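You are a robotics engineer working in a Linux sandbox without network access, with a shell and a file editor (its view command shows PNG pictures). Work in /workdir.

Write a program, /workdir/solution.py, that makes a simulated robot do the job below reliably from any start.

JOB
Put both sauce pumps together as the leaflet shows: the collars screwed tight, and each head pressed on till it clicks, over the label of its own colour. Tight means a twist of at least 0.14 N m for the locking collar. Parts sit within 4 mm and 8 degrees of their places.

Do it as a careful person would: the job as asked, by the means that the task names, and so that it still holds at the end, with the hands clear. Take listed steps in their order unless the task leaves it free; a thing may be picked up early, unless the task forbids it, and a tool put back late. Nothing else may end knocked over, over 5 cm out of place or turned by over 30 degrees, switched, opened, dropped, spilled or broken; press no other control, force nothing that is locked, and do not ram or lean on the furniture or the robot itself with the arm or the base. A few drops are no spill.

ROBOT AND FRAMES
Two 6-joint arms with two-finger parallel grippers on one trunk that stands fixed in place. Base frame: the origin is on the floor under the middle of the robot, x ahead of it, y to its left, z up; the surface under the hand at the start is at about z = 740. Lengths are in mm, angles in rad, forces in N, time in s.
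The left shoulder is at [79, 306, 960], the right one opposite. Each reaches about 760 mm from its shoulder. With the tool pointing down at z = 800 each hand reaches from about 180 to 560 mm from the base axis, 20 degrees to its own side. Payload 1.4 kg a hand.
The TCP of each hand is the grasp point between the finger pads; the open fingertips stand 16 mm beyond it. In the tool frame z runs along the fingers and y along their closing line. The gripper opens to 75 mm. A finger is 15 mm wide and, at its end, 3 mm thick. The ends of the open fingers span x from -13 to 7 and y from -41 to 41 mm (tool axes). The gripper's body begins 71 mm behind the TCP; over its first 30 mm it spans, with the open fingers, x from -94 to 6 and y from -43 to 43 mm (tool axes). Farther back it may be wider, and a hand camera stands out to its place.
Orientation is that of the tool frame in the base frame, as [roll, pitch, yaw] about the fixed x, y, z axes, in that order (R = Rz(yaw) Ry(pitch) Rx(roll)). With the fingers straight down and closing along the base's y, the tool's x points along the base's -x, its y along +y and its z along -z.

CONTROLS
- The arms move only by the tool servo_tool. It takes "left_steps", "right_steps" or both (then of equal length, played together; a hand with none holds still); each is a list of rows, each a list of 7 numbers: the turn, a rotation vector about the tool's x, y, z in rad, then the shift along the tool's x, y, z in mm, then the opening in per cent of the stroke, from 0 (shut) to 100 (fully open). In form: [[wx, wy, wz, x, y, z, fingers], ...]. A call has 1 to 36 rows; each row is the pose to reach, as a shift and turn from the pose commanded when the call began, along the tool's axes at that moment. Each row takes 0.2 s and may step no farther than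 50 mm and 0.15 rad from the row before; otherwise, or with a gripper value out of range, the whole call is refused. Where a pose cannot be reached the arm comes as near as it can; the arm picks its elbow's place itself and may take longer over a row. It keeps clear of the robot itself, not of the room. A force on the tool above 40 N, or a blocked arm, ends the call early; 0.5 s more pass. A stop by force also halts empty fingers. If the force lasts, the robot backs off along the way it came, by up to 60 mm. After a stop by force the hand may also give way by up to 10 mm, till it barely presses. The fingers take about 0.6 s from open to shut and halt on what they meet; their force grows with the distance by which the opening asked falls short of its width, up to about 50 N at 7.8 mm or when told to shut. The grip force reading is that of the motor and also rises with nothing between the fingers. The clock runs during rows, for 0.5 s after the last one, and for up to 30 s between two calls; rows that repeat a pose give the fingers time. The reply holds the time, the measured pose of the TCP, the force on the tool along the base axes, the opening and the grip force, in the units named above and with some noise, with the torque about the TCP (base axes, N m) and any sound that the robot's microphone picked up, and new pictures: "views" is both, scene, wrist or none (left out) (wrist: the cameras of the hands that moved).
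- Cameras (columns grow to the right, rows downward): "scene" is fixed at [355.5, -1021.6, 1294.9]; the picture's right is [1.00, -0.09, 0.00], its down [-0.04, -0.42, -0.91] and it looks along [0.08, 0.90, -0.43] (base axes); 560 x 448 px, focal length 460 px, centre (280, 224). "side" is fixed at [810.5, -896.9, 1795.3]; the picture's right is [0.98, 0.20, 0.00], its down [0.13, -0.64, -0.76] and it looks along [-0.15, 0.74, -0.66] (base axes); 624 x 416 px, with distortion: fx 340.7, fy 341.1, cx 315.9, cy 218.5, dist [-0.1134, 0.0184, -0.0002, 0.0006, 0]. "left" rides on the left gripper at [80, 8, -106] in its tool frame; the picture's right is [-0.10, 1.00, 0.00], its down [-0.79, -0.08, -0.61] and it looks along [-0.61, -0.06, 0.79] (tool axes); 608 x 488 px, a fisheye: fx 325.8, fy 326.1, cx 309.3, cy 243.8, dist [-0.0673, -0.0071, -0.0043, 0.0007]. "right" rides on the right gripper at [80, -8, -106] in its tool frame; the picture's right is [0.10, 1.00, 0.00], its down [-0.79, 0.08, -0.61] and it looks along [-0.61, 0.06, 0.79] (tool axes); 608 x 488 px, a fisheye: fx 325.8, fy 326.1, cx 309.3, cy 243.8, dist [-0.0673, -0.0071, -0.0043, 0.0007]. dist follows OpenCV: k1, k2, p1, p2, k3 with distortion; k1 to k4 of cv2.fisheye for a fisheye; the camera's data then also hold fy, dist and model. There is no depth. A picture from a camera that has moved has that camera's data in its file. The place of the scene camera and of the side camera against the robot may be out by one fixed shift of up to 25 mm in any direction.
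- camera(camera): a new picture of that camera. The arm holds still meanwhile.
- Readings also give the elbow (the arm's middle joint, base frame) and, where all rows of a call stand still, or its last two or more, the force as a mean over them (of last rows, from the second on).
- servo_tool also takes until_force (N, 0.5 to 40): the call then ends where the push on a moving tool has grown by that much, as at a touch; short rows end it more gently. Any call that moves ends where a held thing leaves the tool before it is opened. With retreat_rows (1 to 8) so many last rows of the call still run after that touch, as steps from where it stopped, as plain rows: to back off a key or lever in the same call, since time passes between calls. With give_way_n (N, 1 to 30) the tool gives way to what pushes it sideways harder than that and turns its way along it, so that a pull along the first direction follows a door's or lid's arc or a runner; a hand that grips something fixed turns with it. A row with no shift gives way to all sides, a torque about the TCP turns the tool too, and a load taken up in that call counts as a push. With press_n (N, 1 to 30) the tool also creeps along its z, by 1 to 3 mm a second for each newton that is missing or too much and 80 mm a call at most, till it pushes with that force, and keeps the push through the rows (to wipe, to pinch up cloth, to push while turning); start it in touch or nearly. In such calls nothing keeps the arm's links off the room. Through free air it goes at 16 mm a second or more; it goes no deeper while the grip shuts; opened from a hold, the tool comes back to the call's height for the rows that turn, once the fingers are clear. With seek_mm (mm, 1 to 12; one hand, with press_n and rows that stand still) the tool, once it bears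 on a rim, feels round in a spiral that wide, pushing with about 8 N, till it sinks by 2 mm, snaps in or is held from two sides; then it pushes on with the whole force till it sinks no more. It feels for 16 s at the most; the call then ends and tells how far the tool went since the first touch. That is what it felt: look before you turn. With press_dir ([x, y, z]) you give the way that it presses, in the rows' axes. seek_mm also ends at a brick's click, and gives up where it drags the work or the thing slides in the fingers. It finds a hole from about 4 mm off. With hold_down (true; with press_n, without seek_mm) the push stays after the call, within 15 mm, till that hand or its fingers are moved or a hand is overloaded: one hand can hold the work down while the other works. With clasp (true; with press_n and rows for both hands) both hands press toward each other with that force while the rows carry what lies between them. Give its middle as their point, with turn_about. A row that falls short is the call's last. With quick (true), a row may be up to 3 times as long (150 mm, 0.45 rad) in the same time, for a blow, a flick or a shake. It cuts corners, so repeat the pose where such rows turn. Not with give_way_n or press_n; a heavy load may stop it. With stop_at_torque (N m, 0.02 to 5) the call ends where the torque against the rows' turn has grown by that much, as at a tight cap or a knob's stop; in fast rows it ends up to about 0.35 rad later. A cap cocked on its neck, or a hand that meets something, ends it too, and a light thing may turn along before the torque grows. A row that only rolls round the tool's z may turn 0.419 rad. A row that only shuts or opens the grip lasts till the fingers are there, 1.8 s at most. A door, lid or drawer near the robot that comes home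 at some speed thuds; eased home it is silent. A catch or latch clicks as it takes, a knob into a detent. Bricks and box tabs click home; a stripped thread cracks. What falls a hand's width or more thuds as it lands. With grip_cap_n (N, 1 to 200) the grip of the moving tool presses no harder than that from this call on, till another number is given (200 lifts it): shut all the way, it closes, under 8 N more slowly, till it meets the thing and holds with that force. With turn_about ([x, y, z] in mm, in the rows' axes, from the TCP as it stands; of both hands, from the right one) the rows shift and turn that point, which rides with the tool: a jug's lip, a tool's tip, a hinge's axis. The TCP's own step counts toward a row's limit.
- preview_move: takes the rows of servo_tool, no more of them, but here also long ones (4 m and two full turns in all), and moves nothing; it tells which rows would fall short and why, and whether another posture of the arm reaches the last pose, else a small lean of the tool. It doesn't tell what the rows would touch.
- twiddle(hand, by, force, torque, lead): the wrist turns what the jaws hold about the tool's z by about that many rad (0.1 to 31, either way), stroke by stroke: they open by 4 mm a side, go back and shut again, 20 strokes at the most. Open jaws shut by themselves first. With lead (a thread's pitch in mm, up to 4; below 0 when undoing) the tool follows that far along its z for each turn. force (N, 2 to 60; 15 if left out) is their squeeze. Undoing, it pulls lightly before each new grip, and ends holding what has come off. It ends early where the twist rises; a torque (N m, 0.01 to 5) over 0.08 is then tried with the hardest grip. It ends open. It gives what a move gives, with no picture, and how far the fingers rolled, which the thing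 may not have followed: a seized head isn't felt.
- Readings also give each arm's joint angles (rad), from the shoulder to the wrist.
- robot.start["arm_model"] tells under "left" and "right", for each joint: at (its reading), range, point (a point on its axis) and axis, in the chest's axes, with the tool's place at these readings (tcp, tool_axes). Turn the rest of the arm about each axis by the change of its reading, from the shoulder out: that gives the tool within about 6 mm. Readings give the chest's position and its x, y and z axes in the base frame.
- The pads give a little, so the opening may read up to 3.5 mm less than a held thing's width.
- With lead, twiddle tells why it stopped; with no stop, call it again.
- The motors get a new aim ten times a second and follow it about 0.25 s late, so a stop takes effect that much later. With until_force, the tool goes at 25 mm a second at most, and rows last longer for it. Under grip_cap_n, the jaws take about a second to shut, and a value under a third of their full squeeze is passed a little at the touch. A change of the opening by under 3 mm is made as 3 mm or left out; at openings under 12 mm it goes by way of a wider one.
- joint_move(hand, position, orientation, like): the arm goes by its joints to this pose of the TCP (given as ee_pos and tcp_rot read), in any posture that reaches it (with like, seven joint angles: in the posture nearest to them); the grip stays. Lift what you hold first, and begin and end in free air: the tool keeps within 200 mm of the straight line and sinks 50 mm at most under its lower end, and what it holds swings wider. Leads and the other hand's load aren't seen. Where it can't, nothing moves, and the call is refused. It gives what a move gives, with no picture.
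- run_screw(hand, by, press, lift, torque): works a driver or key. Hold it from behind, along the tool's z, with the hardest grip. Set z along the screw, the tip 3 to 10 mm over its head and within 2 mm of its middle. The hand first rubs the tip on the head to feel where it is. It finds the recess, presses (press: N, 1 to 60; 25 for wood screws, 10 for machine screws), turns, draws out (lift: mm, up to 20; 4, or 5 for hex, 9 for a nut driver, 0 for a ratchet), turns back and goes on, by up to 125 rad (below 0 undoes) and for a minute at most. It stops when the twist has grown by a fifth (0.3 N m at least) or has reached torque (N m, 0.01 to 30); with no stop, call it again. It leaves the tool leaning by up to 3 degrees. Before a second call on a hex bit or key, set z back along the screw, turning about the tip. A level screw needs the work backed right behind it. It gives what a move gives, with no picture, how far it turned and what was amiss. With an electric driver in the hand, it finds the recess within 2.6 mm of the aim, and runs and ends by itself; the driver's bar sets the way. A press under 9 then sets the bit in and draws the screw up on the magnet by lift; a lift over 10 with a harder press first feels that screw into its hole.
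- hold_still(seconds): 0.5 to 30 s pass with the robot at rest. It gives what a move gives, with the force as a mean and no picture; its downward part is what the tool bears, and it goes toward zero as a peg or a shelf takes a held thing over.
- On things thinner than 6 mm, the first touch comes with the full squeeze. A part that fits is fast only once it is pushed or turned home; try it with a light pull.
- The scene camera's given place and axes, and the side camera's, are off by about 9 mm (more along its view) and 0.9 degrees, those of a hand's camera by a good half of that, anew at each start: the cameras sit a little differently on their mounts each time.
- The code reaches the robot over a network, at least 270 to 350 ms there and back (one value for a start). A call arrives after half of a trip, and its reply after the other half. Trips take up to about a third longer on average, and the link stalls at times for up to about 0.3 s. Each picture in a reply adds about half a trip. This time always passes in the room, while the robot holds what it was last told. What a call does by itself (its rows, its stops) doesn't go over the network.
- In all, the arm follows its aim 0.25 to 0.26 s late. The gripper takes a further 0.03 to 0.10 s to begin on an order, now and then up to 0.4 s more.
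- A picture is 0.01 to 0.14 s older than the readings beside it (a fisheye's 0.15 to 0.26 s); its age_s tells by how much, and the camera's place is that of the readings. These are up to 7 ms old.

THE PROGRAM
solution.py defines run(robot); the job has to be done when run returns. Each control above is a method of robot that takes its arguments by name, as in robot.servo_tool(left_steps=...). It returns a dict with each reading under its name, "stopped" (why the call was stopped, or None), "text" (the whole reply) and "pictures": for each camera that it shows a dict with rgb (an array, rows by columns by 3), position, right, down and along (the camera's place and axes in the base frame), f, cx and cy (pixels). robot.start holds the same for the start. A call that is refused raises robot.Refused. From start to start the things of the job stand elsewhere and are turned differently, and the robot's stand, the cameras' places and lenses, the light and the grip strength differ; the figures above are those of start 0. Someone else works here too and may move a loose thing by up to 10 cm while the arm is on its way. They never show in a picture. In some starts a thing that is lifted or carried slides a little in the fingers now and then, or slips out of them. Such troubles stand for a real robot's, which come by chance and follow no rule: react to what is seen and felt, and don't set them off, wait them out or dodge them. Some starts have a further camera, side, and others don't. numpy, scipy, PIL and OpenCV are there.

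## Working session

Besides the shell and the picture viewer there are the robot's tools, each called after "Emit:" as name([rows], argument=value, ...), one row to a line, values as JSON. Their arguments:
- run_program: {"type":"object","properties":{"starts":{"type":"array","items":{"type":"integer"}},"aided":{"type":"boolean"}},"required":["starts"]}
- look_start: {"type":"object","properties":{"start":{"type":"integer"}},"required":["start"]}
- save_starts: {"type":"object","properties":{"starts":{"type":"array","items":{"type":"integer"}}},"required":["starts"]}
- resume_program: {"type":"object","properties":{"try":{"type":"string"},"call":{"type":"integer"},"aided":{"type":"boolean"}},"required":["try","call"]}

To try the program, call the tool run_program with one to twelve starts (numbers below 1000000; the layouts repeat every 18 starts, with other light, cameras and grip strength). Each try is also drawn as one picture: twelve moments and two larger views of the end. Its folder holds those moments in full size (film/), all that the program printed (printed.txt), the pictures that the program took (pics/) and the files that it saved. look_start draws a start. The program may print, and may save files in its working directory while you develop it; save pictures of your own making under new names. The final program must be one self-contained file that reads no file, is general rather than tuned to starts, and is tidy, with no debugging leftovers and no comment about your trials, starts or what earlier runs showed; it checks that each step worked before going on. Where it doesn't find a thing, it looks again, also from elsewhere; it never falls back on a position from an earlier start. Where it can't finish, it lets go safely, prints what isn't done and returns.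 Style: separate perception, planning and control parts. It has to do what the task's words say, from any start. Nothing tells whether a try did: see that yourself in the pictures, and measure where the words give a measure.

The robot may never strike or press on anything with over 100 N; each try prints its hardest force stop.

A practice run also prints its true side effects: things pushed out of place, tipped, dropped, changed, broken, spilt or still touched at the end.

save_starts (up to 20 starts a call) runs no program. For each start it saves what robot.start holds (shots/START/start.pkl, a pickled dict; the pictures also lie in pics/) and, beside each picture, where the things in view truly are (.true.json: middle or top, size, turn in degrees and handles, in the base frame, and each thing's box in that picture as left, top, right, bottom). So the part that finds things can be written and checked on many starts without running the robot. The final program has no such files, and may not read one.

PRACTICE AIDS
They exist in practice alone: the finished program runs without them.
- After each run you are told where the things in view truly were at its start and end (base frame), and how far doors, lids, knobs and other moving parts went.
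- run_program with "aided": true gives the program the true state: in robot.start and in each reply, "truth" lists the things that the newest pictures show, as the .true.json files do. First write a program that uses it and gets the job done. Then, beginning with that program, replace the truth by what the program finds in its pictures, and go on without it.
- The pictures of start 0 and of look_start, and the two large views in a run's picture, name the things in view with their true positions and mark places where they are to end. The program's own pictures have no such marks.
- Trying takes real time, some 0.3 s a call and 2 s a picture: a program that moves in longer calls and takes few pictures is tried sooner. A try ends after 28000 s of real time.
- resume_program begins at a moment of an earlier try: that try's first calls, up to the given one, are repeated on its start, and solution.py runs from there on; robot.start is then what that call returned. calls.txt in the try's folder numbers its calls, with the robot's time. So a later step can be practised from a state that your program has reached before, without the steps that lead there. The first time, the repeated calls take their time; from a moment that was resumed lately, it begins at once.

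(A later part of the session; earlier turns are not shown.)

```bash
cd /workdir && cat src/l_job.py src/k_screwer.py src/j_eyes.py
```

```text
# ======================================================================
# The job
# ======================================================================

ATTEMPTS = 10
# Besides the snags that are foreseen, a poor view may upset the numerics.
TROUBLES = (Snag, ArithmeticError, LookupError, ValueError, cv2.error)


class Job:
    """Takes the leaflet's steps in their order; after a snag it finds out how things stand and tries again."""

    def __init__(self, robot):
        self.scene = Scene(robot.start)
        self.hands = {side: Hand(robot, self.scene, side) for side in SIDES}
        self.hands["left"].partner, self.hands["right"].partner = self.hands["right"], self.hands["left"]
        self.eyes = Eyes(self.scene, self.hands)
        self.handler = Handler(self.scene, self.hands, self.eyes)
        self.seats, self.steps = [], []

    def prepare(self):
        self.persist(self.eyes.survey)
        self.seats = plan_seats(self.scene, self.eyes.stand)
        for seat in self.seats:
            self.steps.append(Fitter(self.handler, seat))
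            if seat.part.kind is COLLAR:
                self.steps.append(Screwer(self.handler, seat))

    def work(self):
        while self.steps:
            self.persist(self.steps[0].do)
            print("Done:", self.steps.pop(0).name)

    @property
    def seat(self):
        """The seat that is being worked on."""
        return self.steps[0].seat if self.steps else None

    def persist(self, action):
        for attempt in range(ATTEMPTS):
            try:
                if attempt:
                    self.recover()
                return action()
            except TROUBLES as trouble:
                print("Snag:", trouble)
        raise Snag(f"{ATTEMPTS} attempts were in vain")

    def recover(self):
        """Frees the hands and finds again all that is lost."""
        self.handler.back_off(self.seat)
        self.eyes.withdraw()
        if self.seats and self.eyes.stand.lost:
            fitted = [seat for seat in self.seats if seat.part.fitted]
            for seat in fitted:
                self.scene.lose(seat.part)
            self.eyes.find_again(self.eyes.stand)
            for seat in fitted:
                self.scene.put(seat.part, seat.home, FRESH)
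        for seat in self.seats:
            if seat.part.lost:
                self.eyes.find_again(seat.part, seat.halts() if seat is self.seat else ())

    def finish(self):
        """Puts down what is still held, takes the hands away, and tells what is not done."""
        with contextlib.suppress(*TROUBLES):
            if self.steps:
                self.handler.back_off(self.seat)
        for action in (self.handler.put_aside, self.eyes.withdraw) * 2:
            with contextlib.suppress(*TROUBLES):
                action()
        undone = [step.name for step in self.steps] if self.seats else ["the whole job"]
        print("Not done: " + "; ".join(undone) if undone else "Both pumps are together.")


def run(robot):
    job = Job(robot)
    try:
        job.prepare()
        job.work()
    except TROUBLES as trouble:
        print("Giving up:", trouble)
    finally:
        job.finish()


# ======================================================================
# Control: screwing a collar on
# ======================================================================

THREAD_LEAD = 2.0
TIGHT = 0.27
STACK_PLAY = 0.09


class Screwer:
    """Turns one collar stroke by stroke, in ever smaller steps as the twist (N m) rises, till it is tight."""

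    def __init__(self, handler, seat):
        self.handler, self.scene, self.seat, self.collar = handler, handler.scene, seat, seat.part
        self.name = f"screwing the {seat.colour} pump's collar tight"
        self.hold, self.stroke = HOLDS[COLLAR][0], None
        self.idle_moments = []
        self.turned, self.tight = 0.0, False

    @property
    def hand(self):
        return self.handler.worker

    def tool_at(self, angle):
        """The tool's pose so far into a stroke."""
        return pose(self.collar.pose[:3, 3]) @ grip_of(self.hold, self.stroke.azimuth - angle, self.stroke.pitch)

    def swing_round(self, start, end):
        """Takes the open hand round the collar from one angle of the stroke to another."""
        astray = difference(self.hand.arm.tool, self.tool_at(start))
        self.hand.trace([nudged(self.tool_at(start + share * (end - start)), astray * (1 - share))
                         for share in np.linspace(0, 1, 50)], 1.0)

    def twist(self):
        """The moment against the turn, beyond what the arm's own friction showed while the collar ran free."""
        if len(self.idle_moments) < 8:
            self.idle_moments.append(self.hand.wrench[5])
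        return self.hand.wrench[5] - np.median(self.idle_moments)

    def turn(self):
        """One stroke with the collar in hand; gives how far it went."""
        first, axis, point = self.hand.arm.tool, self.collar.middle, self.collar.place[:3, 3]

        def turn_to(angle, force):
            target = shifted(swing(EZ, axis, -angle) @ first, -EZ * THREAD_LEAD * angle / (2 * np.pi))
            self.hand.slide(target, 0.8, force, point)

        angle, twist = 0.0, 0.1 if self.idle_moments else 0.0
        while angle < self.stroke.sweep and twist < TIGHT:
            angle = min(angle + (0.3 if twist < 0.08 else 0.06 if twist < 0.15 else 0.025), self.stroke.sweep)
            turn_to(angle, 2.5)
            twist = self.twist()
        self.tight = twist >= TIGHT
        if self.tight:
            angle -= STACK_PLAY + twist / STIFFNESS[5]
            turn_to(angle, 0)
        self.turned += angle
        return angle

    def check(self):
        """Makes sure that the collar got tight at the bottom of its thread."""
        self.seat.go_farther()
        self.handler.eyes.look(self.hand, self.seat.support, self.collar)
        if not (self.tight and self.seat.holds()):
            raise Snag("the collar does not get tight in its place")

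    def do(self):
        self.stroke = self.stroke or plan_stroke(self.scene, self.seat)
        angle = middle = self.stroke.sweep / 2
        self.handler.reach_for(self.stroke.arm, self.collar, lambda: self.tool_at(middle),
                               self.hold.width + RELEASE_OPENING, self.seat.stack)
        self.tight, enough = False, self.turned + 8 * np.pi
        while not self.tight and self.turned < enough:
            self.swing_round(angle, 0)
            self.handler.grip(self.collar, self.hold, lambda: self.tool_at(0))
            angle = self.turn()
            self.handler.release()
            self.scene.loosen(self.collar, spread(0.7, 0.7, 0.01, 0.01))
        self.swing_round(angle, middle)
        self.hand.rise(headroom(self.hand.arm.tool, self.seat.stack))
        self.check()


# ======================================================================
# Control: looking
# ======================================================================

PARTS = {HEADS["yellow"]: 1, HEADS["red"]: 1, JAR: 2, LID: 2, BARREL: 2, COLLAR: 2, PISTON: 2, SPRING: 2}


def spots_round(place, across, along):
    """Nine points over the table, spread so far in the axes of a place."""
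    spots = [(x * across, y * along, 60) for x in (-1, 0, 1) for y in (-1, 0, 1)]
    spots = apply(upright(*place[:2, 3], TABLE, yaw_of(place)), spots)
    return spots[spots[:, 0] > WORK_AREA[0, 0]]


class Eyes:
    """Takes the hand cameras to where they are needed and keeps the scene up to date."""

    def __init__(self, scene, hands):
        self.scene, self.hands = scene, hands
        self.stand, self.parts, self.first_views = None, [], []
        self.last_postures = {hand: hand.joints for hand in hands.values()}

    def look(self, hand, *focus):
        """Learns from a new picture, the things in focus last; gives the view and the fits."""
        view = hand.picture()
        near = [thing for thing in self.scene.things if not thing.holder and not thing.lost
                and np.linalg.norm(thing.middle - view.camera[:3, 3]) < (550 if thing is self.stand else 420)]
        if near and np.abs(hand.joints - self.last_postures[hand]).max() > 0.1:
            self.scene.take_bearings(view, near)
        self.last_postures[hand] = hand.joints
        fits = self.scene.study(view, [thing for thing in near if thing not in focus] + list(focus), focus)
        stand_fit = fits.get(self.stand, NO_FIT)
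        if stand_fit.extent > PLAIN_EXTENT and stand_fit.quality < 0.6 * NO_SIGN:
            self.scene.lose(self.stand)
            raise Snag("the stand is not where it was")
        return view, fits

    def inspect(self, hand, thing):
        """Looks at a thing, and makes sure that it and the loose things round it are where they were, the same way up."""
        view, fits = self.look(hand, thing)
        gone = [other for other, fit in fits.items() if not (other.fitted or other in trays_of(self.scene))
                and fit.extent > CLEAR_EXTENT and fit.quality < (LIKELY_FIT if other is thing else NO_SIGN)]
        for other in gone:
            self.scene.lose(other)
        if gone:
            raise Snag(f"the {gone[0].kind.name} is not where it was")
        if is_flipped(self.scene, view, thing):
            self.scene.put(thing, thing.pose @ upside_down(thing.kind), ASKEW)
            raise Snag(f"the {thing.kind.name} is upside down")

    def sweep(self):
        """Looks over the table with both hands till the stand and the trays are found; notes the cloth and the parts."""
        for sweep in range(3):
            self.withdraw()
            for hand in self.hands.values():
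                for joints in survey_postures(hand.arm, sweep):
                    if self.take_post(hand, [joints]):
                        self.first_views.append(hand.picture())
                hand.withdraw()
            self.stand = learn_layout(self.scene, self.first_views)
            if self.stand and len(trays_of(self.scene)) == 2:
                self.scene.clutter = FloorPlan(self.first_views).cloth()
                self.parts = [self.scene.add(kind, STANDING, FRESH) for kind, count in PARTS.items() for _ in range(count)]
                for part in self.parts:
                    self.scene.lose(part)
                return
        self.first_views.clear()
        raise Snag("the stand and the two trays were not all found")

    def survey(self):
        """Finds all that is on the table."""
        if not self.parts:
            self.sweep()
        spots = np.vstack([spots_round(tray.pose, 110, 120) for tray in trays_of(self.scene)])
        self.search([part for part in self.parts if part.lost], self.first_views, spots)
        review(self.scene, self.first_views)
        self.first_views.clear()

    def withdraw(self):
        """Parks both hands, the higher one first unless the other is in its way."""
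        higher, lower = sorted(self.hands.values(), key=lambda hand: -hand.arm.tool[2, 3])
        with contextlib.suppress(OutOfReach):
            higher.withdraw()
        lower.withdraw()
        higher.withdraw()

    def find_again(self, thing, hunches=()):
        self.search([thing], [], spots_round(thing.pose, 90, 90), hunches)
        self.withdraw()

    def search(self, things, views, spots, hunches=()):
        """Looks for lost things with ever more views: at the likely spots first, then all over the table.

        Parts that turn out to have been knocked aside are sought too. The hunches are places for the first thing.
        """
        everywhere = np.vstack([spots_round(thing.pose, 170, 190) for thing in (*trays_of(self.scene), self.stand)])
        hunches = {thing.kind: hunches for thing in things[:1]}
        for points, enough, most, least in ((spots, 1.0, 5, LIKELY_FIT), (spots, 2.2, 5, LIKELY_FIT - 0.05),
                                            (everywhere, 1.0, 10, GOOD_FIT), (everywhere, 2.5, 10, GOOD_FIT)):
            self.fill_in(views, points, enough, most)
            for part in loose_parts(self.scene):
                if has_moved(self.scene, views, part):
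                    self.scene.lose(part)
                    things = things + [part]
            area = np.clip([points[:, :2].min(0) - 200, points[:, :2].max(0) + 200], *WORK_AREA)
            for kind in dict.fromkeys(thing.kind for thing in things):
                alike = [thing for thing in things if thing.kind is kind]
                plan = FloorPlan(views[:], area, limit=far_edge(self.scene, 25))
                for place, quality in find_places(self.scene, plan, kind, len(alike), hunches.get(kind, ())):
                    if alike and quality > least and self.confirm(alike[0], views, place, quality):
                        alike.pop(0)
            things = [thing for thing in things if thing.lost]
            if not things:
                return
        raise Snag(f"the {things[0].kind.name} was not found")

    def confirm(self, thing, views, place, quality):
        """Gives a lost thing a place, if it is sure or a near look bears it out."""
        doubtful = quality < SURE_FIT or has_toppled(place)
        looked = doubtful and self.add_view(views, apply(place, EZ * thing.kind.height / 2))
        hint = thing.pose
        self.scene.put(thing, place, ASKEW if tilt_of(place) > 0.04 else FRESH)
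        if (self.scene.fit(views[-1], thing).quality if looked else quality) < LIKELY_FIT + 0.04:
            self.scene.put(thing, hint, FRESH)
            self.scene.lose(thing)
        return not thing.lost

    def fill_in(self, views, points, enough, most):
        """Adds views of the points that the views so far show worst, till all are shown well enough."""
        for _ in range(most):
            shown = sight_of(views, points)
            if not len(points) or shown.min() >= enough:
                break
            self.add_view(views, points[shown.argmin()])
            points = np.delete(points, shown.argmin(), 0)

    def add_view(self, views, point):
        """Looks at a point from a new side; tells whether a hand could."""
        earlier = unit(np.array([view.camera[:3, 3] - point for view in views] + [-EZ]))
        hand = min((hand for hand in self.hands.values() if not hand.load),
                   key=lambda hand: np.linalg.norm(hand.kinematics.base - point))
        hand.partner.withdraw()

        def worth(offsets):
            return worth_of_sight(1.3 * offsets) * (1.3 - (unit(offsets) @ earlier.T).max(1))

        cover = self.scene.bulk().apart_from(point, 15)
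        if not self.take_post(hand, Space(self.scene, hand.arm).lookouts(point, hand.opening, worth, 3, cover, 200)):
            return False
        views.append(self.look(hand)[0])
        return True

    @staticmethod
    def take_post(hand, lookouts):
        """Goes to the first of some postures to which there is a route; tells whether there was one."""
        for joints in lookouts:
            try:
                hand.travel(joints)
                return True
            except OutOfReach:
                continue
        return False

    def watch(self, worker, point, subjects, reserved):
        """Brings the other hand's camera to where it sees a point from the side of the working hand's."""
        hand = worker.partner
        own = unit(((worker.arm.tool @ worker.arm.eye)[:3, 3] - point) * (1, 1, 0))

        def worth(offsets):
            level, distance = unit(offsets * (1, 1, 0)), np.linalg.norm(offsets, axis=1)
            return (1.3 - (level @ own) ** 2) / distance * np.exp(-((offsets[:, 2] / distance - 0.4) / 0.55) ** 2)

        cover = worker.arm.bulk() + self.scene.bulk(subjects)
        lookouts = Space(self.scene, hand.arm, reserved=reserved).lookouts(point, hand.opening, worth, 4, cover)
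        return hand if self.take_post(hand, lookouts) else None
```

```bash
cd /workdir && sed -n 1,235p src/h_grips.py; cat dev/x_res.py; cat dev/x_harness.py
```

```text
# ======================================================================
# Planning: where each part goes
# ======================================================================

# How a part goes in: into which thing, through a mouth how high on that one, how deep it is pushed and how much farther
# it gets later; how deep the first try aims, from what depth on it has entered, and how far short it is still home;
# from how high it is brought, with which pushes in turn, and with how much play (level, vertical, tilt, yaw) it sits.
Fitting = namedtuple("Fitting", "support mouth depth farther probe entry short clear forces play")
HEAD_FITTING = Fitting(PISTON, 88, 12, 0, 15, 1.5, 1.5, 16, (8, 12, 16, 20, 24, 27, 30, 33), (0.6, 1.0, 0.02, 0.05))
FITTINGS = {JAR: Fitting(STAND, 50, 44, 0, 8, 2.8, 3.0, 16, (3, 6, 10), (1.2, 0.6, 0.005, 0.025)),
            LID: Fitting(JAR, 105, 6, 0, 11, 1.3, 1.2, 16, (6, 12, 18), (0.3, 0.5, 0.005, 0.008)),
            BARREL: Fitting(LID, 14, 80, 0, 8, 2.8, 2.0, 16, (4, 8, 14), (0.7, 0.6, 0.007, 0.06)),
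            SPRING: Fitting(BARREL, 110, 36, 68, 8, 2.8, 10, 16, (0, 2), (1.0, 1.0, 0.01, 0.01)),
            PISTON: Fitting(BARREL, 110, 44, 0, 13, 2.2, 2.0, 16, (4, 7, 11, 16), (0.7, 1.5, 0.025, 0.01)),
            COLLAR: Fitting(PISTON, 75, 36.7, 6, 8, 2.8, 2.5, 29, (3, 5, 7), (0.8, 1.5, 0.015, 0.01)),
            **{kind: HEAD_FITTING for kind in HEADS.values()}}


class Seat:
    """A part's place: down through the mouth of its support, on the parts of the earlier seats."""

    def __init__(self, part, colour, stand, earlier):
        self.part, self.colour, self.earlier = part, colour, list(earlier)
        self.fitting, self.stack = FITTINGS[part.kind], [seat.part for seat in earlier]
        self.support = next(thing for thing in (stand, *self.stack) if thing.kind is self.fitting.support)
        self.guide = stand if part.kind.folds == 1 else self.support
        self.mouth = np.array([BAY_X[colour] * (self.support is stand), 0, self.fitting.mouth])
        self.depth, self.turn = self.fitting.depth, 0.0

    def at(self, height):
        """The part's pose with its foot so far above the mouth."""
        return upright(*(apply(self.support.pose, self.mouth) + EZ * height), yaw_of(self.guide.pose) + self.turn)

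    @property
    def home(self):
        return self.at(-self.depth)

    @property
    def height(self):
        """How far the part's foot is above the mouth."""
        return self.part.pose[2, 3] - self.at(0)[2, 3]

    def halts(self):
        """Where the part may have come to rest if it was lost over its seat."""
        heights = (*np.arange(0, -self.fitting.depth, -10), -self.fitting.depth, -self.depth)
        return [self.at(height) for height in dict.fromkeys(heights) if self.is_under_part(150)]

    def is_under_part(self, within):
        return np.linalg.norm((self.part.pose - self.home)[:2, 3]) < within

    def go_farther(self):
        self.depth = self.fitting.depth + self.fitting.farther

    def yaw_miss(self, place):
        """How far a place is turned from the nearest turn in which the part fits."""
        folds = self.part.kind.folds
        return wrap(yaw_of(place) - yaw_of(self.home), 2 * np.pi / folds) if folds else 0.0

    def align(self, place):
        """Of the turns in which the part fits, takes the one nearest to a place."""
        self.turn += yaw_of(place) - yaw_of(self.home) - self.yaw_miss(place)

    def in_line(self, tilt):
        """Whether the part passes through the mouth; the deeper it is, the less it can be off, however it looks."""
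        deep = max(-self.height, 0)
        aside = (apply(self.part.pose, EZ * min(deep, self.part.kind.height)) - self.at(0)[:3, 3])[:2]
        return not self.part.lost and np.linalg.norm(aside) < 4.5 + deep / 12 and tilt_of(self.part.pose) < tilt + deep / 600

    def has_entered(self):
        return self.in_line(0.2) and self.height < -self.fitting.entry

    def holds(self):
        """Whether the part sits as it should."""
        return (self.in_line(0.05) and -4 < self.height + self.depth < self.fitting.short + 1.5
                and abs(self.yaw_miss(self.part.pose)) < 0.1)

    def bind(self, scene):
        """Tells the scene that the fitted part may have moved, but only within its play."""
        play = spread(*self.fitting.play)
        self.align(self.part.pose)
        scene.loosen(self.part, play / 4)
        scene.relate(self.part, self.support, self.home, play)

    def adopt(self, scene):
        """From now on the part is known by its seat."""
        self.align(self.part.pose)
        scene.put(self.part, self.home, 100 * spread(*self.fitting.play))
        self.bind(scene)
        self.part.fitted = True


def best_aim(misses):
    """How far beside its mouth to aim a foot that has met the rim at these level offsets, as the eye may be a little off."""
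    aims = np.mgrid[-10:11, -10:11].reshape(2, -1).T * 0.4

    def chance(offsets):
        """For each offset, and each aim that may be the right one, how likely the foot goes in."""
        return np.exp(-(np.linalg.norm(np.reshape(offsets, (-1, 1, 2)) - aims, axis=-1) / 1.6) ** 4)

    belief = np.exp(-np.linalg.norm(aims, axis=1) / 0.9) * (1 - 0.8 * chance(misses)).prod(0)
    return np.r_[aims[(chance(aims) @ belief).argmax()], 0]


def plan_seats(scene, stand):
    """All seats in the leaflet's order; of two like parts, each bay gets the one on its side."""
    pumps = []
    for colour, x in BAY_X.items():
        seats = []
        for kind in (JAR, LID, BARREL, SPRING, PISTON, COLLAR, HEADS[colour]):
            alike = [thing for thing in scene.things if thing.kind is kind]
            part = max(alike, key=lambda thing: thing.pose[1, 3] * x * np.copysign(1, stand.pose[1, 0]))
            seats.append(Seat(part, colour, stand, seats))
        pumps.append(seats)
    return [seat for pair in zip(*pumps) for seat in pair]


# ======================================================================
# Planning: grips, and which arm takes a part where
# ======================================================================

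# A way to hold a part: the fingertips' height over its foot, its width between the pads, the squeeze,
# the sides to take it from, and what it costs to use this hold.
Hold = namedtuple("Hold", "height width force azimuths cost", defaults=[0])
ALL_ROUND = tuple(np.radians(range(0, 360, 15)))
ACROSS, ALONG = (np.pi / 2, -np.pi / 2), (0, np.pi)
HOLDS = {JAR: [Hold(80, 58, 18, ACROSS)], LID: [Hold(8.5, 58, 25, ACROSS), Hold(15.5, 50, 35, ALONG, 7)],
         BARREL: [Hold(95, 26, 30, ALL_ROUND)], SPRING: [Hold(44, 17.6, 15, ALL_ROUND)],
         PISTON: [Hold(60, 12.1, 25, ALL_ROUND)], COLLAR: [Hold(3, 37.6, 30, ALL_ROUND)],
         **{kind: [Hold(6, 29.6, 45, ALL_ROUND)] for kind in HEADS.values()}}
FLIPPED_HOLDS = [Hold(3, 58, 25, ACROSS), Hold(15.5, 51, 25, ACROSS, 5)]
PITCHES = np.radians([0, 10, 20, 30, 40, 50, -10, -20, -30, -40])
SPARE_OPENING, RELEASE_OPENING = 22.0, 12.0
OVER_PART, OVER_PISTON = 38.0, 65.0

# An arm's trip with a part: the grip is the tool's pose in the part's frame, the goal the part's pose at the end.
Leg = namedtuple("Leg", "arm hold opening grip goal cost")


def grip_of(hold, azimuth, pitch):
    turn = tool_turn(azimuth, pitch)
    lowest = ((FINGERTIP_CORNERS - PAD) @ turn[2]).min()
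    return pose(EZ * (hold.height - lowest) - turn @ PAD, turn)


@functools.lru_cache(maxsize=None)
def grips_for(kind):
    """All ways to take a part, each a hold and the tool's pose; the shut fingers stay clear of a head's spout."""
    spout = Bulk((solid, np.eye(4)) for solid in kind.shape.solids[2:] if kind in HEADS.values())
    grips = [(hold, grip_of(hold, azimuth, pitch)) for hold in HOLDS[kind] for azimuth in hold.azimuths for pitch in PITCHES]
    return [(hold, grip) for hold, grip in grips if gripper_bulk(grip, hold.width).gap(spout, 4) > 3]


def level_grips(kind, place, heights):
    """Ways to take a toppled part at some heights along it, with the fingers closing level."""
    hold, heading = HOLDS[kind][0], np.arctan2(place[1, 2], place[0, 2])
    sides = ALL_ROUND[::2] if place[2, 2] < -0.95 else ALONG
    turns = [place[:3, :3].T @ tool_turn(heading + side, pitch) for side in sides for pitch in PITCHES]
    grips = [(hold._replace(height=height), pose(EZ * (height + 5) - turn @ PAD, turn)) for height in heights for turn in turns]
    return [(hold, grip) for hold, grip in grips if gripper_bulk(grip, hold.width + 3).gap(kind.shape.bulk(np.eye(4)), 1) > 0]


def flipped_grips(holds, pitches, offset=0.0):
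    """Ways to take an upside-down lid so far from its middle, toward the end over which the hand leans."""
    grips = [(hold, upside_down(LID) @ grip_of(hold, azimuth, pitch))
             for hold, azimuth, pitch in itertools.product(holds, ACROSS, pitches)]
    return [(hold, shifted(grip, -EY * offset * np.sign(grip[1, 2]))) for hold, grip in grips]


def fingertips_height(tools):
    return (tools[..., 2, :3] @ FINGERTIP_CORNERS.T).min(-1) + tools[..., 2, 3]


def headroom(tool, things):
    """How far a tool must rise for its fingertips to be well over some things."""
    return max(thing.bulk().corners()[:, 2].max() for thing in things) + 12 - fingertips_height(tool)


def alike_poses(kind, place):
    """All poses in which an upright part looks the same."""
    return turned_round([place], kind.folds or len(ALL_ROUND))


class Stop:
    """Prices tool poses at which an arm takes or leaves a part, coming from so many mm above."""

    def __init__(self, scene, arm, part, rise, spare, ignored=()):
        self.scene, self.arm, self.rise, self.spare = scene, arm, rise, spare
        self.space = Space(scene, arm, (part, *ignored), with_other_arm=False)
        self.space.load = []
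        self.known = {}

    def opening(self, hold):
        return min(hold.width + self.spare, FULL_OPENING)

    def strain(self, tools):
        """Grows as the tool slants and the joints near their ends; infinite beyond, or if the fingers don't close level."""
        raised = tools.copy()
        raised[..., 2, 3] += self.rise
        joints = self.arm.joints_for(tools)
        leeway = np.minimum(self.arm.kinematics.leeway(joints), self.arm.kinematics.leeway(self.arm.joints_for(raised)))
        slant, cant = np.arccos(np.clip(-tools[..., 2, 2], -1, 1)), np.abs(tools[..., 2, 1])
        strain = 0.12 / np.maximum(leeway, LEEWAY) + 0.05 * joints[..., 5] ** 2 + 2.5 * slant ** 2 + 30 * cant ** 2
        return np.where((leeway > LEEWAY) & (cant < 0.2), strain, np.inf)

    def crowding(self, tool, hold):
        """Grows as the arm nears other things; infinite where it would touch them."""
        key = tool.round(3).tobytes()
            gap, wide = 12, self.opening(hold)
            for up, opening in ((0, wide), (min(self.rise, 30), wide), (0, hold.width)):
                gap = self.space.clearance(self.arm.joints_for(shifted(tool, EZ * up)), opening, gap) if gap > 1 else gap
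            self.known[key] = ((12 - gap) / 5) ** 2 if gap > 1 else np.inf


def best_leg(ways, place, taking, goals, leaving):
    """The cheapest of some ways for an arm to take a part from a place to one of some goals, or None."""
    if not ways:
        return None
    holds, grips = zip(*ways)
    starts = place @ np.array(grips)
    floor = floor_at(taking.scene, apply(place, EZ * holds[0].height))
    starts[:, 2, 3] += np.maximum(floor + 2.5 - fingertips_height(starts), 0)
    grips = inverse(place) @ starts
    ends = goals @ grips[:, None]
    costs = (taking.strain(starts) + [hold.cost for hold in holds])[:, None] + leaving.strain(ends)
    best = None
    for k, g in zip(*np.unravel_index(np.argsort(costs, axis=None), costs.shape)):
        if costs[k, g] >= (best.cost if best else np.inf):
            break
        cost = costs[k, g] + taking.crowding(starts[k], holds[k])
        cost += leaving.crowding(ends[k, g], holds[k]) if cost < np.inf else 0
        if cost < (best.cost if best else np.inf):
ATTEMPTS=3
BIAS=[(3.2,-1.5,0),(0.5,-2.7,0),(2.2,1.6,0),(1.6,1.0,0)]
_work=Job.work
def work(job):
    job.steps=[Fitter(job.handler,s) for s in job.seats[1:5]]
    for s,b in zip(job.steps,BIAS): s.misses=[];s.bias=np.array(b);s.seat.mouth=s.seat.mouth+s.bias
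    _work(job)
Job.work=work
def unbias(s,r): s.seat.mouth=s.seat.mouth-s.bias;s.bias=0*s.bias
wrapm(Fitter,'check',unbias)
wrapm(Hand,'dip',before=lambda s,*a:log(' AIM',best_aim(cur().misses)))
def run(robot): run_dev(robot,'/workdir/runs/063_start60/ck_79.pkl')

def _doubt_between(self, thing, other, point):
    rates = (about(point) @ (self._rates(thing) - self._rates(other)))[:3]
    return rates @ self.covariance @ rates.T
Scene.doubt_between=_doubt_between

# ---------------- dev harness ----------------
import re, sys, resource, pickle, io, os, time, traceback, glob, builtins
np.set_printoptions(precision=2,suppress=True,linewidth=200)
ALLK={k.name:k for k in (STAND,*TRAYS.values(),JAR,LID,BARREL,SPRING,PISTON,COLLAR,*HEADS.values())}
class Proxy:
    def __init__(s,robot,n=0): s.robot=robot;s.n=n;s.start=robot.start;s.Refused=robot.Refused;s.last=None;s.truth=[]
    def __getattr__(s,name):
        f=getattr(s.robot,name)
        def g(**k):
            try: r=f(**k)
            except s.Refused as e:
                log('REFUSED',name,e);raise
            s.n+=1;s.last=r if 'time' in r else s.last
            extra=[l for l in r['text'].split('\n') if not l.startswith(('time','left_','right_','chest','camera','picture','head pan'))and l.strip() and 'joints allow' not in l]
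            extra=[l for l in extra if not l.startswith('stops so far')]
            if name!='camera' and (r['stopped'] or extra): log('   !',name,r['stopped'],extra,r['left_grip_width'],r['right_grip_width'])
            if 'truth' in r and r.get('pictures'): s.truth=r['truth']['things'] if isinstance(r['truth'],dict) else r['truth']
            return r
        return g
T0=(time.time(),time.process_time());PX=[None];LOGF=[None];JOB=[None]
def log(*a):
    if LOGF[0] is None: LOGF[0]=open('log.txt','w')
    builtins.print('%4d'%(PX[0].n if PX[0] else 0),*[round(x,2) if isinstance(x,float) else x for x in a],file=LOGF[0],flush=True)
def print(*a):
    log('>>>',*a)
    if a[0]=='Snag:':
        tb=traceback.extract_tb(a[1].__traceback__);log('    at',' > '.join(f.name for f in tb if f.name not in('g','persist')))
        log('    truth',all_truth());checkpoint(JOB[0],'snag')
    if a[0]!='Done:': builtins.print(PX[0].n,*a)
class Pk(pickle.Pickler):
    def persistent_id(s,o):
        if isinstance(o,Proxy): return ('robot',0)
        if isinstance(o,Kind): return ('kind',o.name)
        if isinstance(o,type) and globals().get(o.__name__) is o and o.__module__==Scene.__module__: return ('cls',o.__name__)
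class Upk(pickle.Unpickler):
    def persistent_load(s,p): return PX[0] if p[0]=='robot' else ALLK[p[1]] if p[0]=='kind' else globals()[p[1]]
def checkpoint(job,tag):
    for a in job.scene.arms.values(): a.lens.channels=None
    views,job.eyes.first_views=job.eyes.first_views,[]
    with open(f'ck_{PX[0].n}.pkl','wb') as f: Pk(f).dump(job)
    job.eyes.first_views=views
    log('CHECKPOINT',tag,'rss',resource.getrusage(resource.RUSAGE_SELF).ru_maxrss//1024,'t',PX[0].last and PX[0].last.get('time'),'wall %.0f cpu %.0f'%(time.time()-T0[0],time.process_time()-T0[1]))
def restore(path):
    PX[0].n=int(path.split('_')[-1][:-4]);job=Upk(open(path,'rb')).load()
    for s in job.seats: s.fitting=FITTINGS[s.part.kind]
    return job
def wrapm(cls,name,after=None,before=None):
    f=getattr(cls,name)
    def g(self,*a,**k):
        if before: before(self,*a,**k)
        r=f(self,*a,**k)
        if after: after(self,r,*a,**k)
        return r
    setattr(cls,name,g)
LOOKS=[]
def keep_look(scene,v,focus=()):
    LOOKS.append(dict(n=PX[0].n,side=v.side,camera=v.camera,lens=(v.focal,v.centre,v.distortion),things=[(t.kind.name,t.pose,t in focus,t.lost,t.holder and t.holder.side) for t in scene.things],
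        tools={s:(a.tool,a.stance.opening) for s,a in scene.arms.items()},truth=PX[0].truth))
def after_look(self,r,hand,*focus):
    v,F=r
    log('  look',hand.side[0],' '.join('%s%s:%.2f/%d'%('*' if t in focus else '',t.kind.name.replace(' ','')[:7],f.quality,f.extent) for t,f in F.items() if t in focus or f.extent>20 and f.quality<.5 and 'tray' not in t.kind.name))
    keep_look(self.scene,v,focus)
wrapm(Eyes,'look',after_look)
def rel(seat):
    d=difference(seat.part.pose,seat.at(0));return 'off %s rot %s'%(d[:3].round(1),np.degrees(d[3:]).round(1))
def fmt(t): return '%s %s y%.0f t%.0f'%(t['name'].split()[-1][:3],np.array(t['centre']).round().astype(int),t.get('yaw',0),t.get('tilt',0))
def tru(part):
    c=[t for t in PX[0].truth if part.kind.name.split()[-1] in t['name'] and 'centre' in t]
    return fmt(min(c,key=lambda t:np.linalg.norm(t['centre']-part.middle))) if c else ''
def all_truth(): return ' '.join(fmt(t) for t in PX[0].truth if 'centre' in t)
def fz(hand): return 'F %s M %s'%(hand.wrench[:3].round(1),hand.wrench[3:].round(2))
def at_mouth(s): return (difference(s.part.pose,s.seat.at(0))[:3]-s.hand.arc(s.part.pose[:3,3])[:3]*s.seat.height)[:2]
wrapm(Fitter,'measure',lambda s,r,*a,**k:log(' measured',rel(s.seat),'q %.2f'%r,'sd',np.sqrt(np.diag(s.scene.doubt_between(s.part,s.seat.support,s.part.pose[:3,3]))).round(2),'st %.1f'%np.degrees(tilt_of(s.seat.support.pose)),'|',tru(s.part),tru(s.seat.support)))
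wrapm(Fitter,'take_aim',lambda s,r,*a,**k:log(' aimed',rel(s.seat),'at mouth',at_mouth(s)))
wrapm(Fitter,'call_watcher',lambda s,r:s.watcher or log('NO WATCHER'))
_jq=joint_quality
def joint_quality(fits,doubt=1.0):
    r=_jq(fits,doubt)
    if sys._getframe(1).f_code.co_name=='check_spring': LOOKS.extend(dict(n=-PX[0].n-k/10,dummy=1) for k in range(len(fits)));log(' spring shows',float(r),[round(f.extent) for f in fits],tru(cur().part))
    return r
def cur(): return JOB[0].steps[0]
wrapm(Hand,'dip',lambda s,r,*a:log(' dipped',rel(cur().seat),'at mouth',at_mouth(cur()),fz(s)))
def after_slide(s,r,target,pace=.4,force=None,point=None):
    if force is not None and JOB[0].steps and isinstance(cur(),Fitter): log(' lowered',force,rel(cur().seat),fz(s))
wrapm(Hand,'slide',after_slide)
wrapm(Handler,'grip',lambda s,r,part,hold,t:log(' gripped',s.worker.arm.stance.opening,PX[0].last[s.worker.side+'_grasp_force'],'place',part.place[:3,3].round(1),fz(s.worker)))
wrapm(Handler,'take',before=lambda s,part,leg,*a:log('TAKE',part.kind.name,leg.arm.side,'at',part.pose[:3,3].round(),'tilt %.0f pitch %.0f cost %.1f h %.0f'%(np.degrees(tilt_of(part.pose)),-np.degrees(np.arcsin(leg.grip[2,0])),leg.cost,leg.hold.height)))
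wrapm(Handler,'set_down',before=lambda s,spot:log('SET DOWN',spot[:3,3].round(),'tilt %.0f'%np.degrees(tilt_of(spot))),after=lambda s,r,spot:log('   now',all_truth()))
wrapm(Scene,'take_bearings',lambda s,f,v,t:log('   bearings %.2f/%d'%(f.quality,f.extent),(f.twist*[1,1,1,1e3,1e3,1e3]).round(1),'ASTRAY' if s.covariance[s.arms[v.side].slot,s.arms[v.side].slot][30,30]>1.5 else ''))
def log_loosen(s,t,c):
    if np.array_equal(c,t.slack()): log('   SHIFTED',t.kind.name)
    if np.array_equal(c,9*t.slack()): log('   SHIFTED FAR',t.kind.name)
wrapm(Scene,'loosen',before=log_loosen)
def logged(fn):
    def g(scene,plan,kind,*a):
        r=fn(scene,plan,kind,*a)
        log('  finds',fn.__name__[:5],kind.name,len(plan.views),'views',' '.join('%s/t%.0f:%.2f'%(apply(p,EZ*kind.height/2).round().astype(int),np.degrees(tilt_of(p)),q) for p,q in sorted(r,key=lambda e:-e[1])[:3]));return r
    return g
find_places,toppled_places=logged(find_places),logged(toppled_places)
wrapm(Eyes,'confirm',lambda s,r,t,v,p,q:q<SURE_FIT and log('   confirm',t.kind.name,apply(p,EZ*t.kind.height/2).round(),'%.2f'%q,r))
wrapm(Job,'persist',before=lambda s,a:checkpoint(s,s.steps[0].name if s.steps else 'start'))
def start_harness(robot,ck=None):
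    PX[0]=Proxy(robot)
    JOB[0]=restore(ck) if ck else Job(PX[0])
    return JOB[0]
def end_harness():
    pickle.dump(LOOKS,open('looks.pkl','wb'))
TW=[]
wrapm(Screwer,'twist',lambda s,r:TW.append('%.2f'%r))
def after_turn(s,r): log(' stroke %.0f tight %s total %.0f idle %.2f z %.1f'%(np.degrees(r),s.tight,np.degrees(s.turned),np.median(s.idle_moments),s.seat.height),' '.join(TW),fz(s.hand));TW.clear()
wrapm(Screwer,'turn',after_turn)
wrapm(Screwer,'check',before=lambda s:log('SCREWED',s.hand.side,'pitch %.0f sweep %.0f'%(np.degrees(s.stroke.pitch),np.degrees(s.stroke.sweep)),rel(s.seat),tru(s.collar)))
def run_dev(robot,ck=None,recover=False):
    job=start_harness(robot,ck)
    try:
        try:
            if not job.seats: job.prepare()
            if recover:
                try: job.recover()
                except Snag as snag: print('Snag:',snag)
            job.work()
        except Snag as snag: print('Giving up:',snag)
        except Exception: log(traceback.format_exc());checkpoint(job,'crash');builtins.print(traceback.format_exc()[-600:])
        job.finish()
    except Exception: log(traceback.format_exc())
    checkpoint(job,'end');end_harness()
```

```bash
cd /workdir && cat src/i_hand.py; ls runs | tail -12; cat runs/066*/printed.txt | cut -c1-220 | head -120
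```

```text
# ======================================================================
# Control: moving soft arms whose joints stick
# ======================================================================

# A moving joint trails its command by its friction, which grows with its load, and by what its weight pulls.
LAG = np.array([7.2, 7.8, 18.3, 19.5, 17.0, 14.3]) / 1000
LAG_BY_LOAD = np.array([0, 1.94, 0, 0, 8.0, 0]) / 1000
DROOP = np.array([0.3, -1.9, -23.6, 1.2, 0, 0.3]) / 1000
DROOP_BY_LOAD = np.array([0, -0.1, 4.0, -5.0, -3.0, 0]) / 1000
STIFFNESS = np.array([80.0, 80.0, 80.0, 12.0, 10.0, 10.0])
SHOULDER = 1
EVEN_WEIGHTS = np.diag([1, 1, 1, 35, 35, 35])
RUN_UPS = np.array(list(itertools.product((-1.5, -1, 1, 1.5), repeat=6))) * (0.02, 0.03, 0.03, 0.036, 0.036, 0.032)


def learn_lag(learnt, ways, shortfall, gain):
    """Adds to what is learnt of the lag of each joint, backward and forward."""
    learnt += gain * np.clip(shortfall, -0.015, 0.015) * np.array([ways < 0, ways > 0])
    np.clip(learnt, -0.025, 0.025, out=learnt)


class Hand:
    """Drives one arm and its gripper. Rows count from the last command, so that is kept track of."""

    def __init__(self, robot, scene, side):
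        self.robot, self.scene, self.side = robot, scene, side
        self.arm = scene.arms[side]
        self.kinematics = self.arm.kinematics
        self.command = self.kinematics.first_joints.copy()
        self.command_known = True
        self.opening = FULL_OPENING
        self.travel_lag, self.landing_lag = np.zeros((2, 2, 6))
        self.wrench, self.push = np.zeros(6), 0.0
        self.partner = self.hold = None
        self.clicks = 0

    @property
    def joints(self):
        return self.arm.stance.joints

    @property
    def load(self):
        return next((thing for thing in self.scene.things if thing.holder is self.arm), None)

    def lag(self, joints, ways, learnt=None):
        """How far the command must be ahead of joints that turn these ways (-1, 0 or 1)."""
        load = self.kinematics.gravity(joints)
        back, forth = self.travel_lag if learnt is None else learnt
        return (DROOP + DROOP_BY_LOAD * load + ways * (LAG + LAG_BY_LOAD * np.abs(load))
                + (back * (1 - ways) + forth * (1 + ways)) / 2)

    def read(self, reply):
        """Takes the readings of both arms, for an arm at rest creeps on."""
        for hand in (self, self.partner):
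            joints = hand.kinematics.solve(read_tool(reply, hand.side))
            if not np.isnan(joints).any():
                drive = np.clip((hand.command - joints) / 0.01, -1, 1)
                self.scene.take_stances({hand.side: Stance(joints, drive, reply[hand.side + "_grip_width"])})
            hand.wrench = np.r_[reply[hand.side + "_ft_force"], reply[hand.side + "_moment"]]
            hand.clicks += any(sound in reply["text"] for sound in ("snap", "click"))

    def notice_drops(self):
        for hand in (self, self.partner):
            if hand.load and hand.arm.stance.opening < hand.hold.width - 7:
                self.scene.lose(hand.load)
                raise Snag(f"a part slipped out of the {hand.side} hand")

    def call(self, control, **arguments):
        try:
            return getattr(self.robot, control)(**arguments)
        except self.robot.Refused as refusal:
            raise Snag(f"the {self.side} arm refused a move: {refusal}") from refusal

    def play(self, commands, rest=1, **options):
        """Sends commanded postures as rows, and holds the last one for some more."""
        rows = [self.command]
        for command in commands:
            move = difference(self.kinematics.tool(command), self.kinematics.tool(rows[-1]))
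            parts = int(np.ceil(max(np.linalg.norm(move[:3]) / 45, np.linalg.norm(move[3:]) / 0.135, 0.01)))
            rows.extend(np.linspace(rows[-1], command, parts + 1)[1:])
        rows = np.clip(rows[1:] + rows[-1:] * rest, *(self.kinematics.range + (0.005, -0.005)).T)
        for first in range(0, len(rows), 36):
            back = inverse(self.kinematics.tool(self.command))
            moves = [back @ self.kinematics.tool(row) for row in rows[first:first + 36]]
            steps = [[*rotation_vector(move[:3, :3]), *move[:3, 3], self.opening / FULL_OPENING * 100] for move in moves]
            reply = self.call("servo_tool", **{self.side + "_steps": np.array(steps).tolist()}, **options)
            self.command = rows[first:first + 36][-1]
            self.read(reply)
            short = "out of reach" in reply["text"]
            for hand in (self, self.partner) if reply["stopped"] else [self] * short:
                hand.command, hand.command_known = hand.joints + hand.lag(hand.joints, np.zeros(6)), False
            self.notice_drops()
            if reply["stopped"]:
                raise Snag(f"the {self.side} arm stopped: {reply['stopped']}")
            if short:
                raise OutOfReach(f"the {self.side} arm fell short")
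        return reply

    def effort(self, joints, force, point):
        """How much farther to command the joints for a point of the tool (in its frame) to bear down with a force."""
        place = apply(self.kinematics.tool(joints), point)
        return -force / 1000 * self.kinematics.jacobian(joints, place)[2] / STIFFNESS

    def note_push(self, force):
        """A change of its push bends the arm in ways that its readings do not show."""
        self.scene.unsettle(self.arm, (force - self.push) / 10)
        self.push = force

    def follow(self, path, pace=1.0, force=None, point=PAD, **options):
        """Moves through a dense path of postures; at pace 1 the tool goes some 170 mm a second.

        With a force, or two for its beginning and end, the move is in touch and bears down so hard at a point.
        """
        path = np.array(path)
        tools = [self.kinematics.tool(joints) for joints in path]
        moves = np.array([difference(b, a) for a, b in zip(tools, tools[1:])])
        rows = np.maximum(np.linalg.norm(moves[:, :3], axis=1) / 34, np.abs(np.diff(path, axis=0)).max(1) / 0.1) / pace
        rows = np.r_[0, np.cumsum(rows + 1e-6)]
        times = np.linspace(0, 1, 3 + int(1.25 * rows[-1]))
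        times = rows[-1] * (times - 0.1 * np.sin(2 * np.pi * times))
        path = np.array([np.interp(times, rows, angles) for angles in path.T]).T
        ways, turned, commands = np.zeros(6), path[0], []
        for joints in path[1:]:
            moving = np.abs(joints - turned) > 0.002
            ways, turned = np.where(moving, np.sign(joints - turned), ways), np.where(moving, joints, turned)
            commands.append(joints + self.lag(joints, ways))
        first, last = np.broadcast_to(force or 0, 2)
        self.note_push(last)
        if force is None:
            reply = self.play(commands, rest=2, **options)
            learn_lag(self.travel_lag, ways, path[-1] - self.joints, 0.35)
            return reply
        commands = [command + self.effort(joints, first, point) for command, joints in zip(commands, path[1:])]
        rise = np.linspace(0, last - first, 1 + int(np.ceil(abs(last - first) / 2.5)))[1:]
        return self.play(commands + [commands[-1] + self.effort(path[-1], more, point) for more in rise], rest=2, **options)

    def regain_command(self):
        """After a stop neither arm's command is known; a move by the joints, in free air, sets it anew."""
        if not self.command_known:
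            tool = self.kinematics.tool(self.joints)
            roll, pitch = np.arctan2(tool[2, 1], tool[2, 2]), -np.arcsin(tool[2, 0])
            reply = self.call("joint_move", hand=self.side, position=tool[:3, 3].tolist(),
                              orientation=[roll, pitch, np.arctan2(tool[1, 0], tool[0, 0])])
            self.command, self.command_known = self.joints.copy(), True
            self.read(reply)

    def travel(self, goal):
        """Goes to a posture by a clear route; where the robot will not go on, it turns back and shuns that posture."""
        if np.abs(goal - self.joints).max() > 0.02:
            path = Space(self.scene, self.arm).route(goal, self.arm.stance.opening if self.load else self.opening)
            try:
                self.follow(path)
            except OutOfReach:
                self.arm.barred.append(self.joints)
                passed = np.abs(np.array(path) - self.joints).max(1).argmin()
                self.follow([self.joints, *path[passed::-1]])
                raise
        self.regain_command()

    def withdraw(self):
        if np.abs(parked(self.arm) - self.joints).max() > 0.08 or not self.command_known:
            self.travel(parked(self.arm))

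    def trace(self, tools, pace, force=None, point=PAD, **options):
        """Moves the tool through a dense row of true poses, the first of which is its own."""
        path = self.arm.joints_for(np.array(tools))
        path = path[:np.r_[self.kinematics.leeway(path[1:]) > -0.12, False].argmin() + 1]
        if len(path) < 2 or np.isnan(path).any():
            raise OutOfReach(f"the {self.side} arm cannot reach there")
        return self.follow(path - path[0] + self.joints, pace, force, point, **options)

    def slide(self, target, pace=0.4, force=None, point=PAD):
        """Moves the tool in a straight line to a true pose."""
        twist = difference(target, self.arm.tool)
        shares = np.linspace(0, 1, 2 + int(max(np.linalg.norm(twist[:3]) / 4, np.linalg.norm(twist[3:]) / 0.03)))
        return self.trace([nudged(self.arm.tool, twist * share) for share in shares], pace, force, point)

    def rise(self, height):
        self.slide(shifted(self.arm.tool, EZ * height))

    def miss(self, target, point):
        """The twist about a point of the tool (in its frame) that would bring the tool to a pose."""
        return about(self.arm.tool[:3, :3] @ point) @ difference(target, self.arm.tool)

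    def run_up(self, point):
        """Turns of all joints, none of them small, that together bring a point of the tool nearly straight down."""
        twists = RUN_UPS @ (about(apply(self.arm.tool, point)) @ self.arm.joint_rates()).T
        costs = (((twists + (0, 0, 13, 0, 0, 0)) * (1, 1, 0.5, 30, 30, 20)) ** 2).sum(1)
        return RUN_UPS[np.where(RUN_UPS[:, SHOULDER] > 0, costs, np.inf).argmin()]

    def land(self, target, run_up):
        """Backs off and comes to a pose again, for only joints that are under way stop where they should."""
        goal = self.joints + self.arm.errors[PLAY] * self.arm.stance.drive
        goal = goal + self.arm.joints_for(target) - self.arm.joints_for(self.arm.tool)
        if not self.kinematics.leeway(goal) > -0.12:
            raise OutOfReach(f"the {self.side} arm cannot reach there")
        ways = np.sign(run_up)
        end = goal + self.lag(goal, ways, self.landing_lag) - self.arm.errors[PLAY] * ways
        back = goal - run_up + self.lag(goal, -ways)
        self.play([*np.linspace(self.command, back, 4)[1:], back, back, *np.linspace(end - run_up, end, 8)[1:], end, end,
                   goal + self.lag(goal, 0 * ways)], rest=0)
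        return goal - self.joints

    def settle(self, target, point, within, weights=EVEN_WEIGHTS, tries=8):
        """Lands anew till the weighted miss at a point of the tool (in its frame) is within so many mm."""
        run_up = self.run_up(point)
        for count in range(tries):
            if np.linalg.norm(weights @ self.miss(target, point)) < within * (1 + 0.08 * count):
                break
            learn_lag(self.landing_lag, np.sign(run_up), self.land(target, run_up), max(0.6 - 0.1 * count, 0.3))

    def arc(self, point):
        """The twist about a point for each mm that the shoulder alone lifts it."""
        twist = about(point) @ self.arm.joint_rates()[:, SHOULDER]
        return twist / twist[2]

    def dip(self, point, depth):
        """Lowers a point by the shoulder alone: the other joints stay stuck, so the way is known exactly."""
        ways = np.eye(6)[SHOULDER] * np.sign(depth)
        turn = ways * abs(depth / (about(point) @ self.arm.joint_rates())[2, SHOULDER])
        start = self.joints + self.lag(self.joints, ways)
        self.play(np.linspace(start, start + turn, 4))

    def relax(self):
        """Takes the push out of the joints without moving them."""
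        self.note_push(0)
        self.play([self.joints + self.lag(self.joints, np.zeros(6))], rest=0)

    def set_opening(self, opening, **options):
        self.opening = min(opening, FULL_OPENING)
        return self.play([self.command], rest=4, **options)

    def picture(self):
        reply = self.play([], views="wrist")
        view = View(reply["pictures"][self.side], self.side, self.scene.stances())
        self.scene.aim(view)
        return view
062_start60
062_start61
062_start62
062_start63
062_start64
062_start65
062_start66
062_start67
063_start60
064_start60
065_start60
066_start60
277 Snag: the lid does not sit right
304 Snag: the lid does not sit right
367 Both pumps are together.
```

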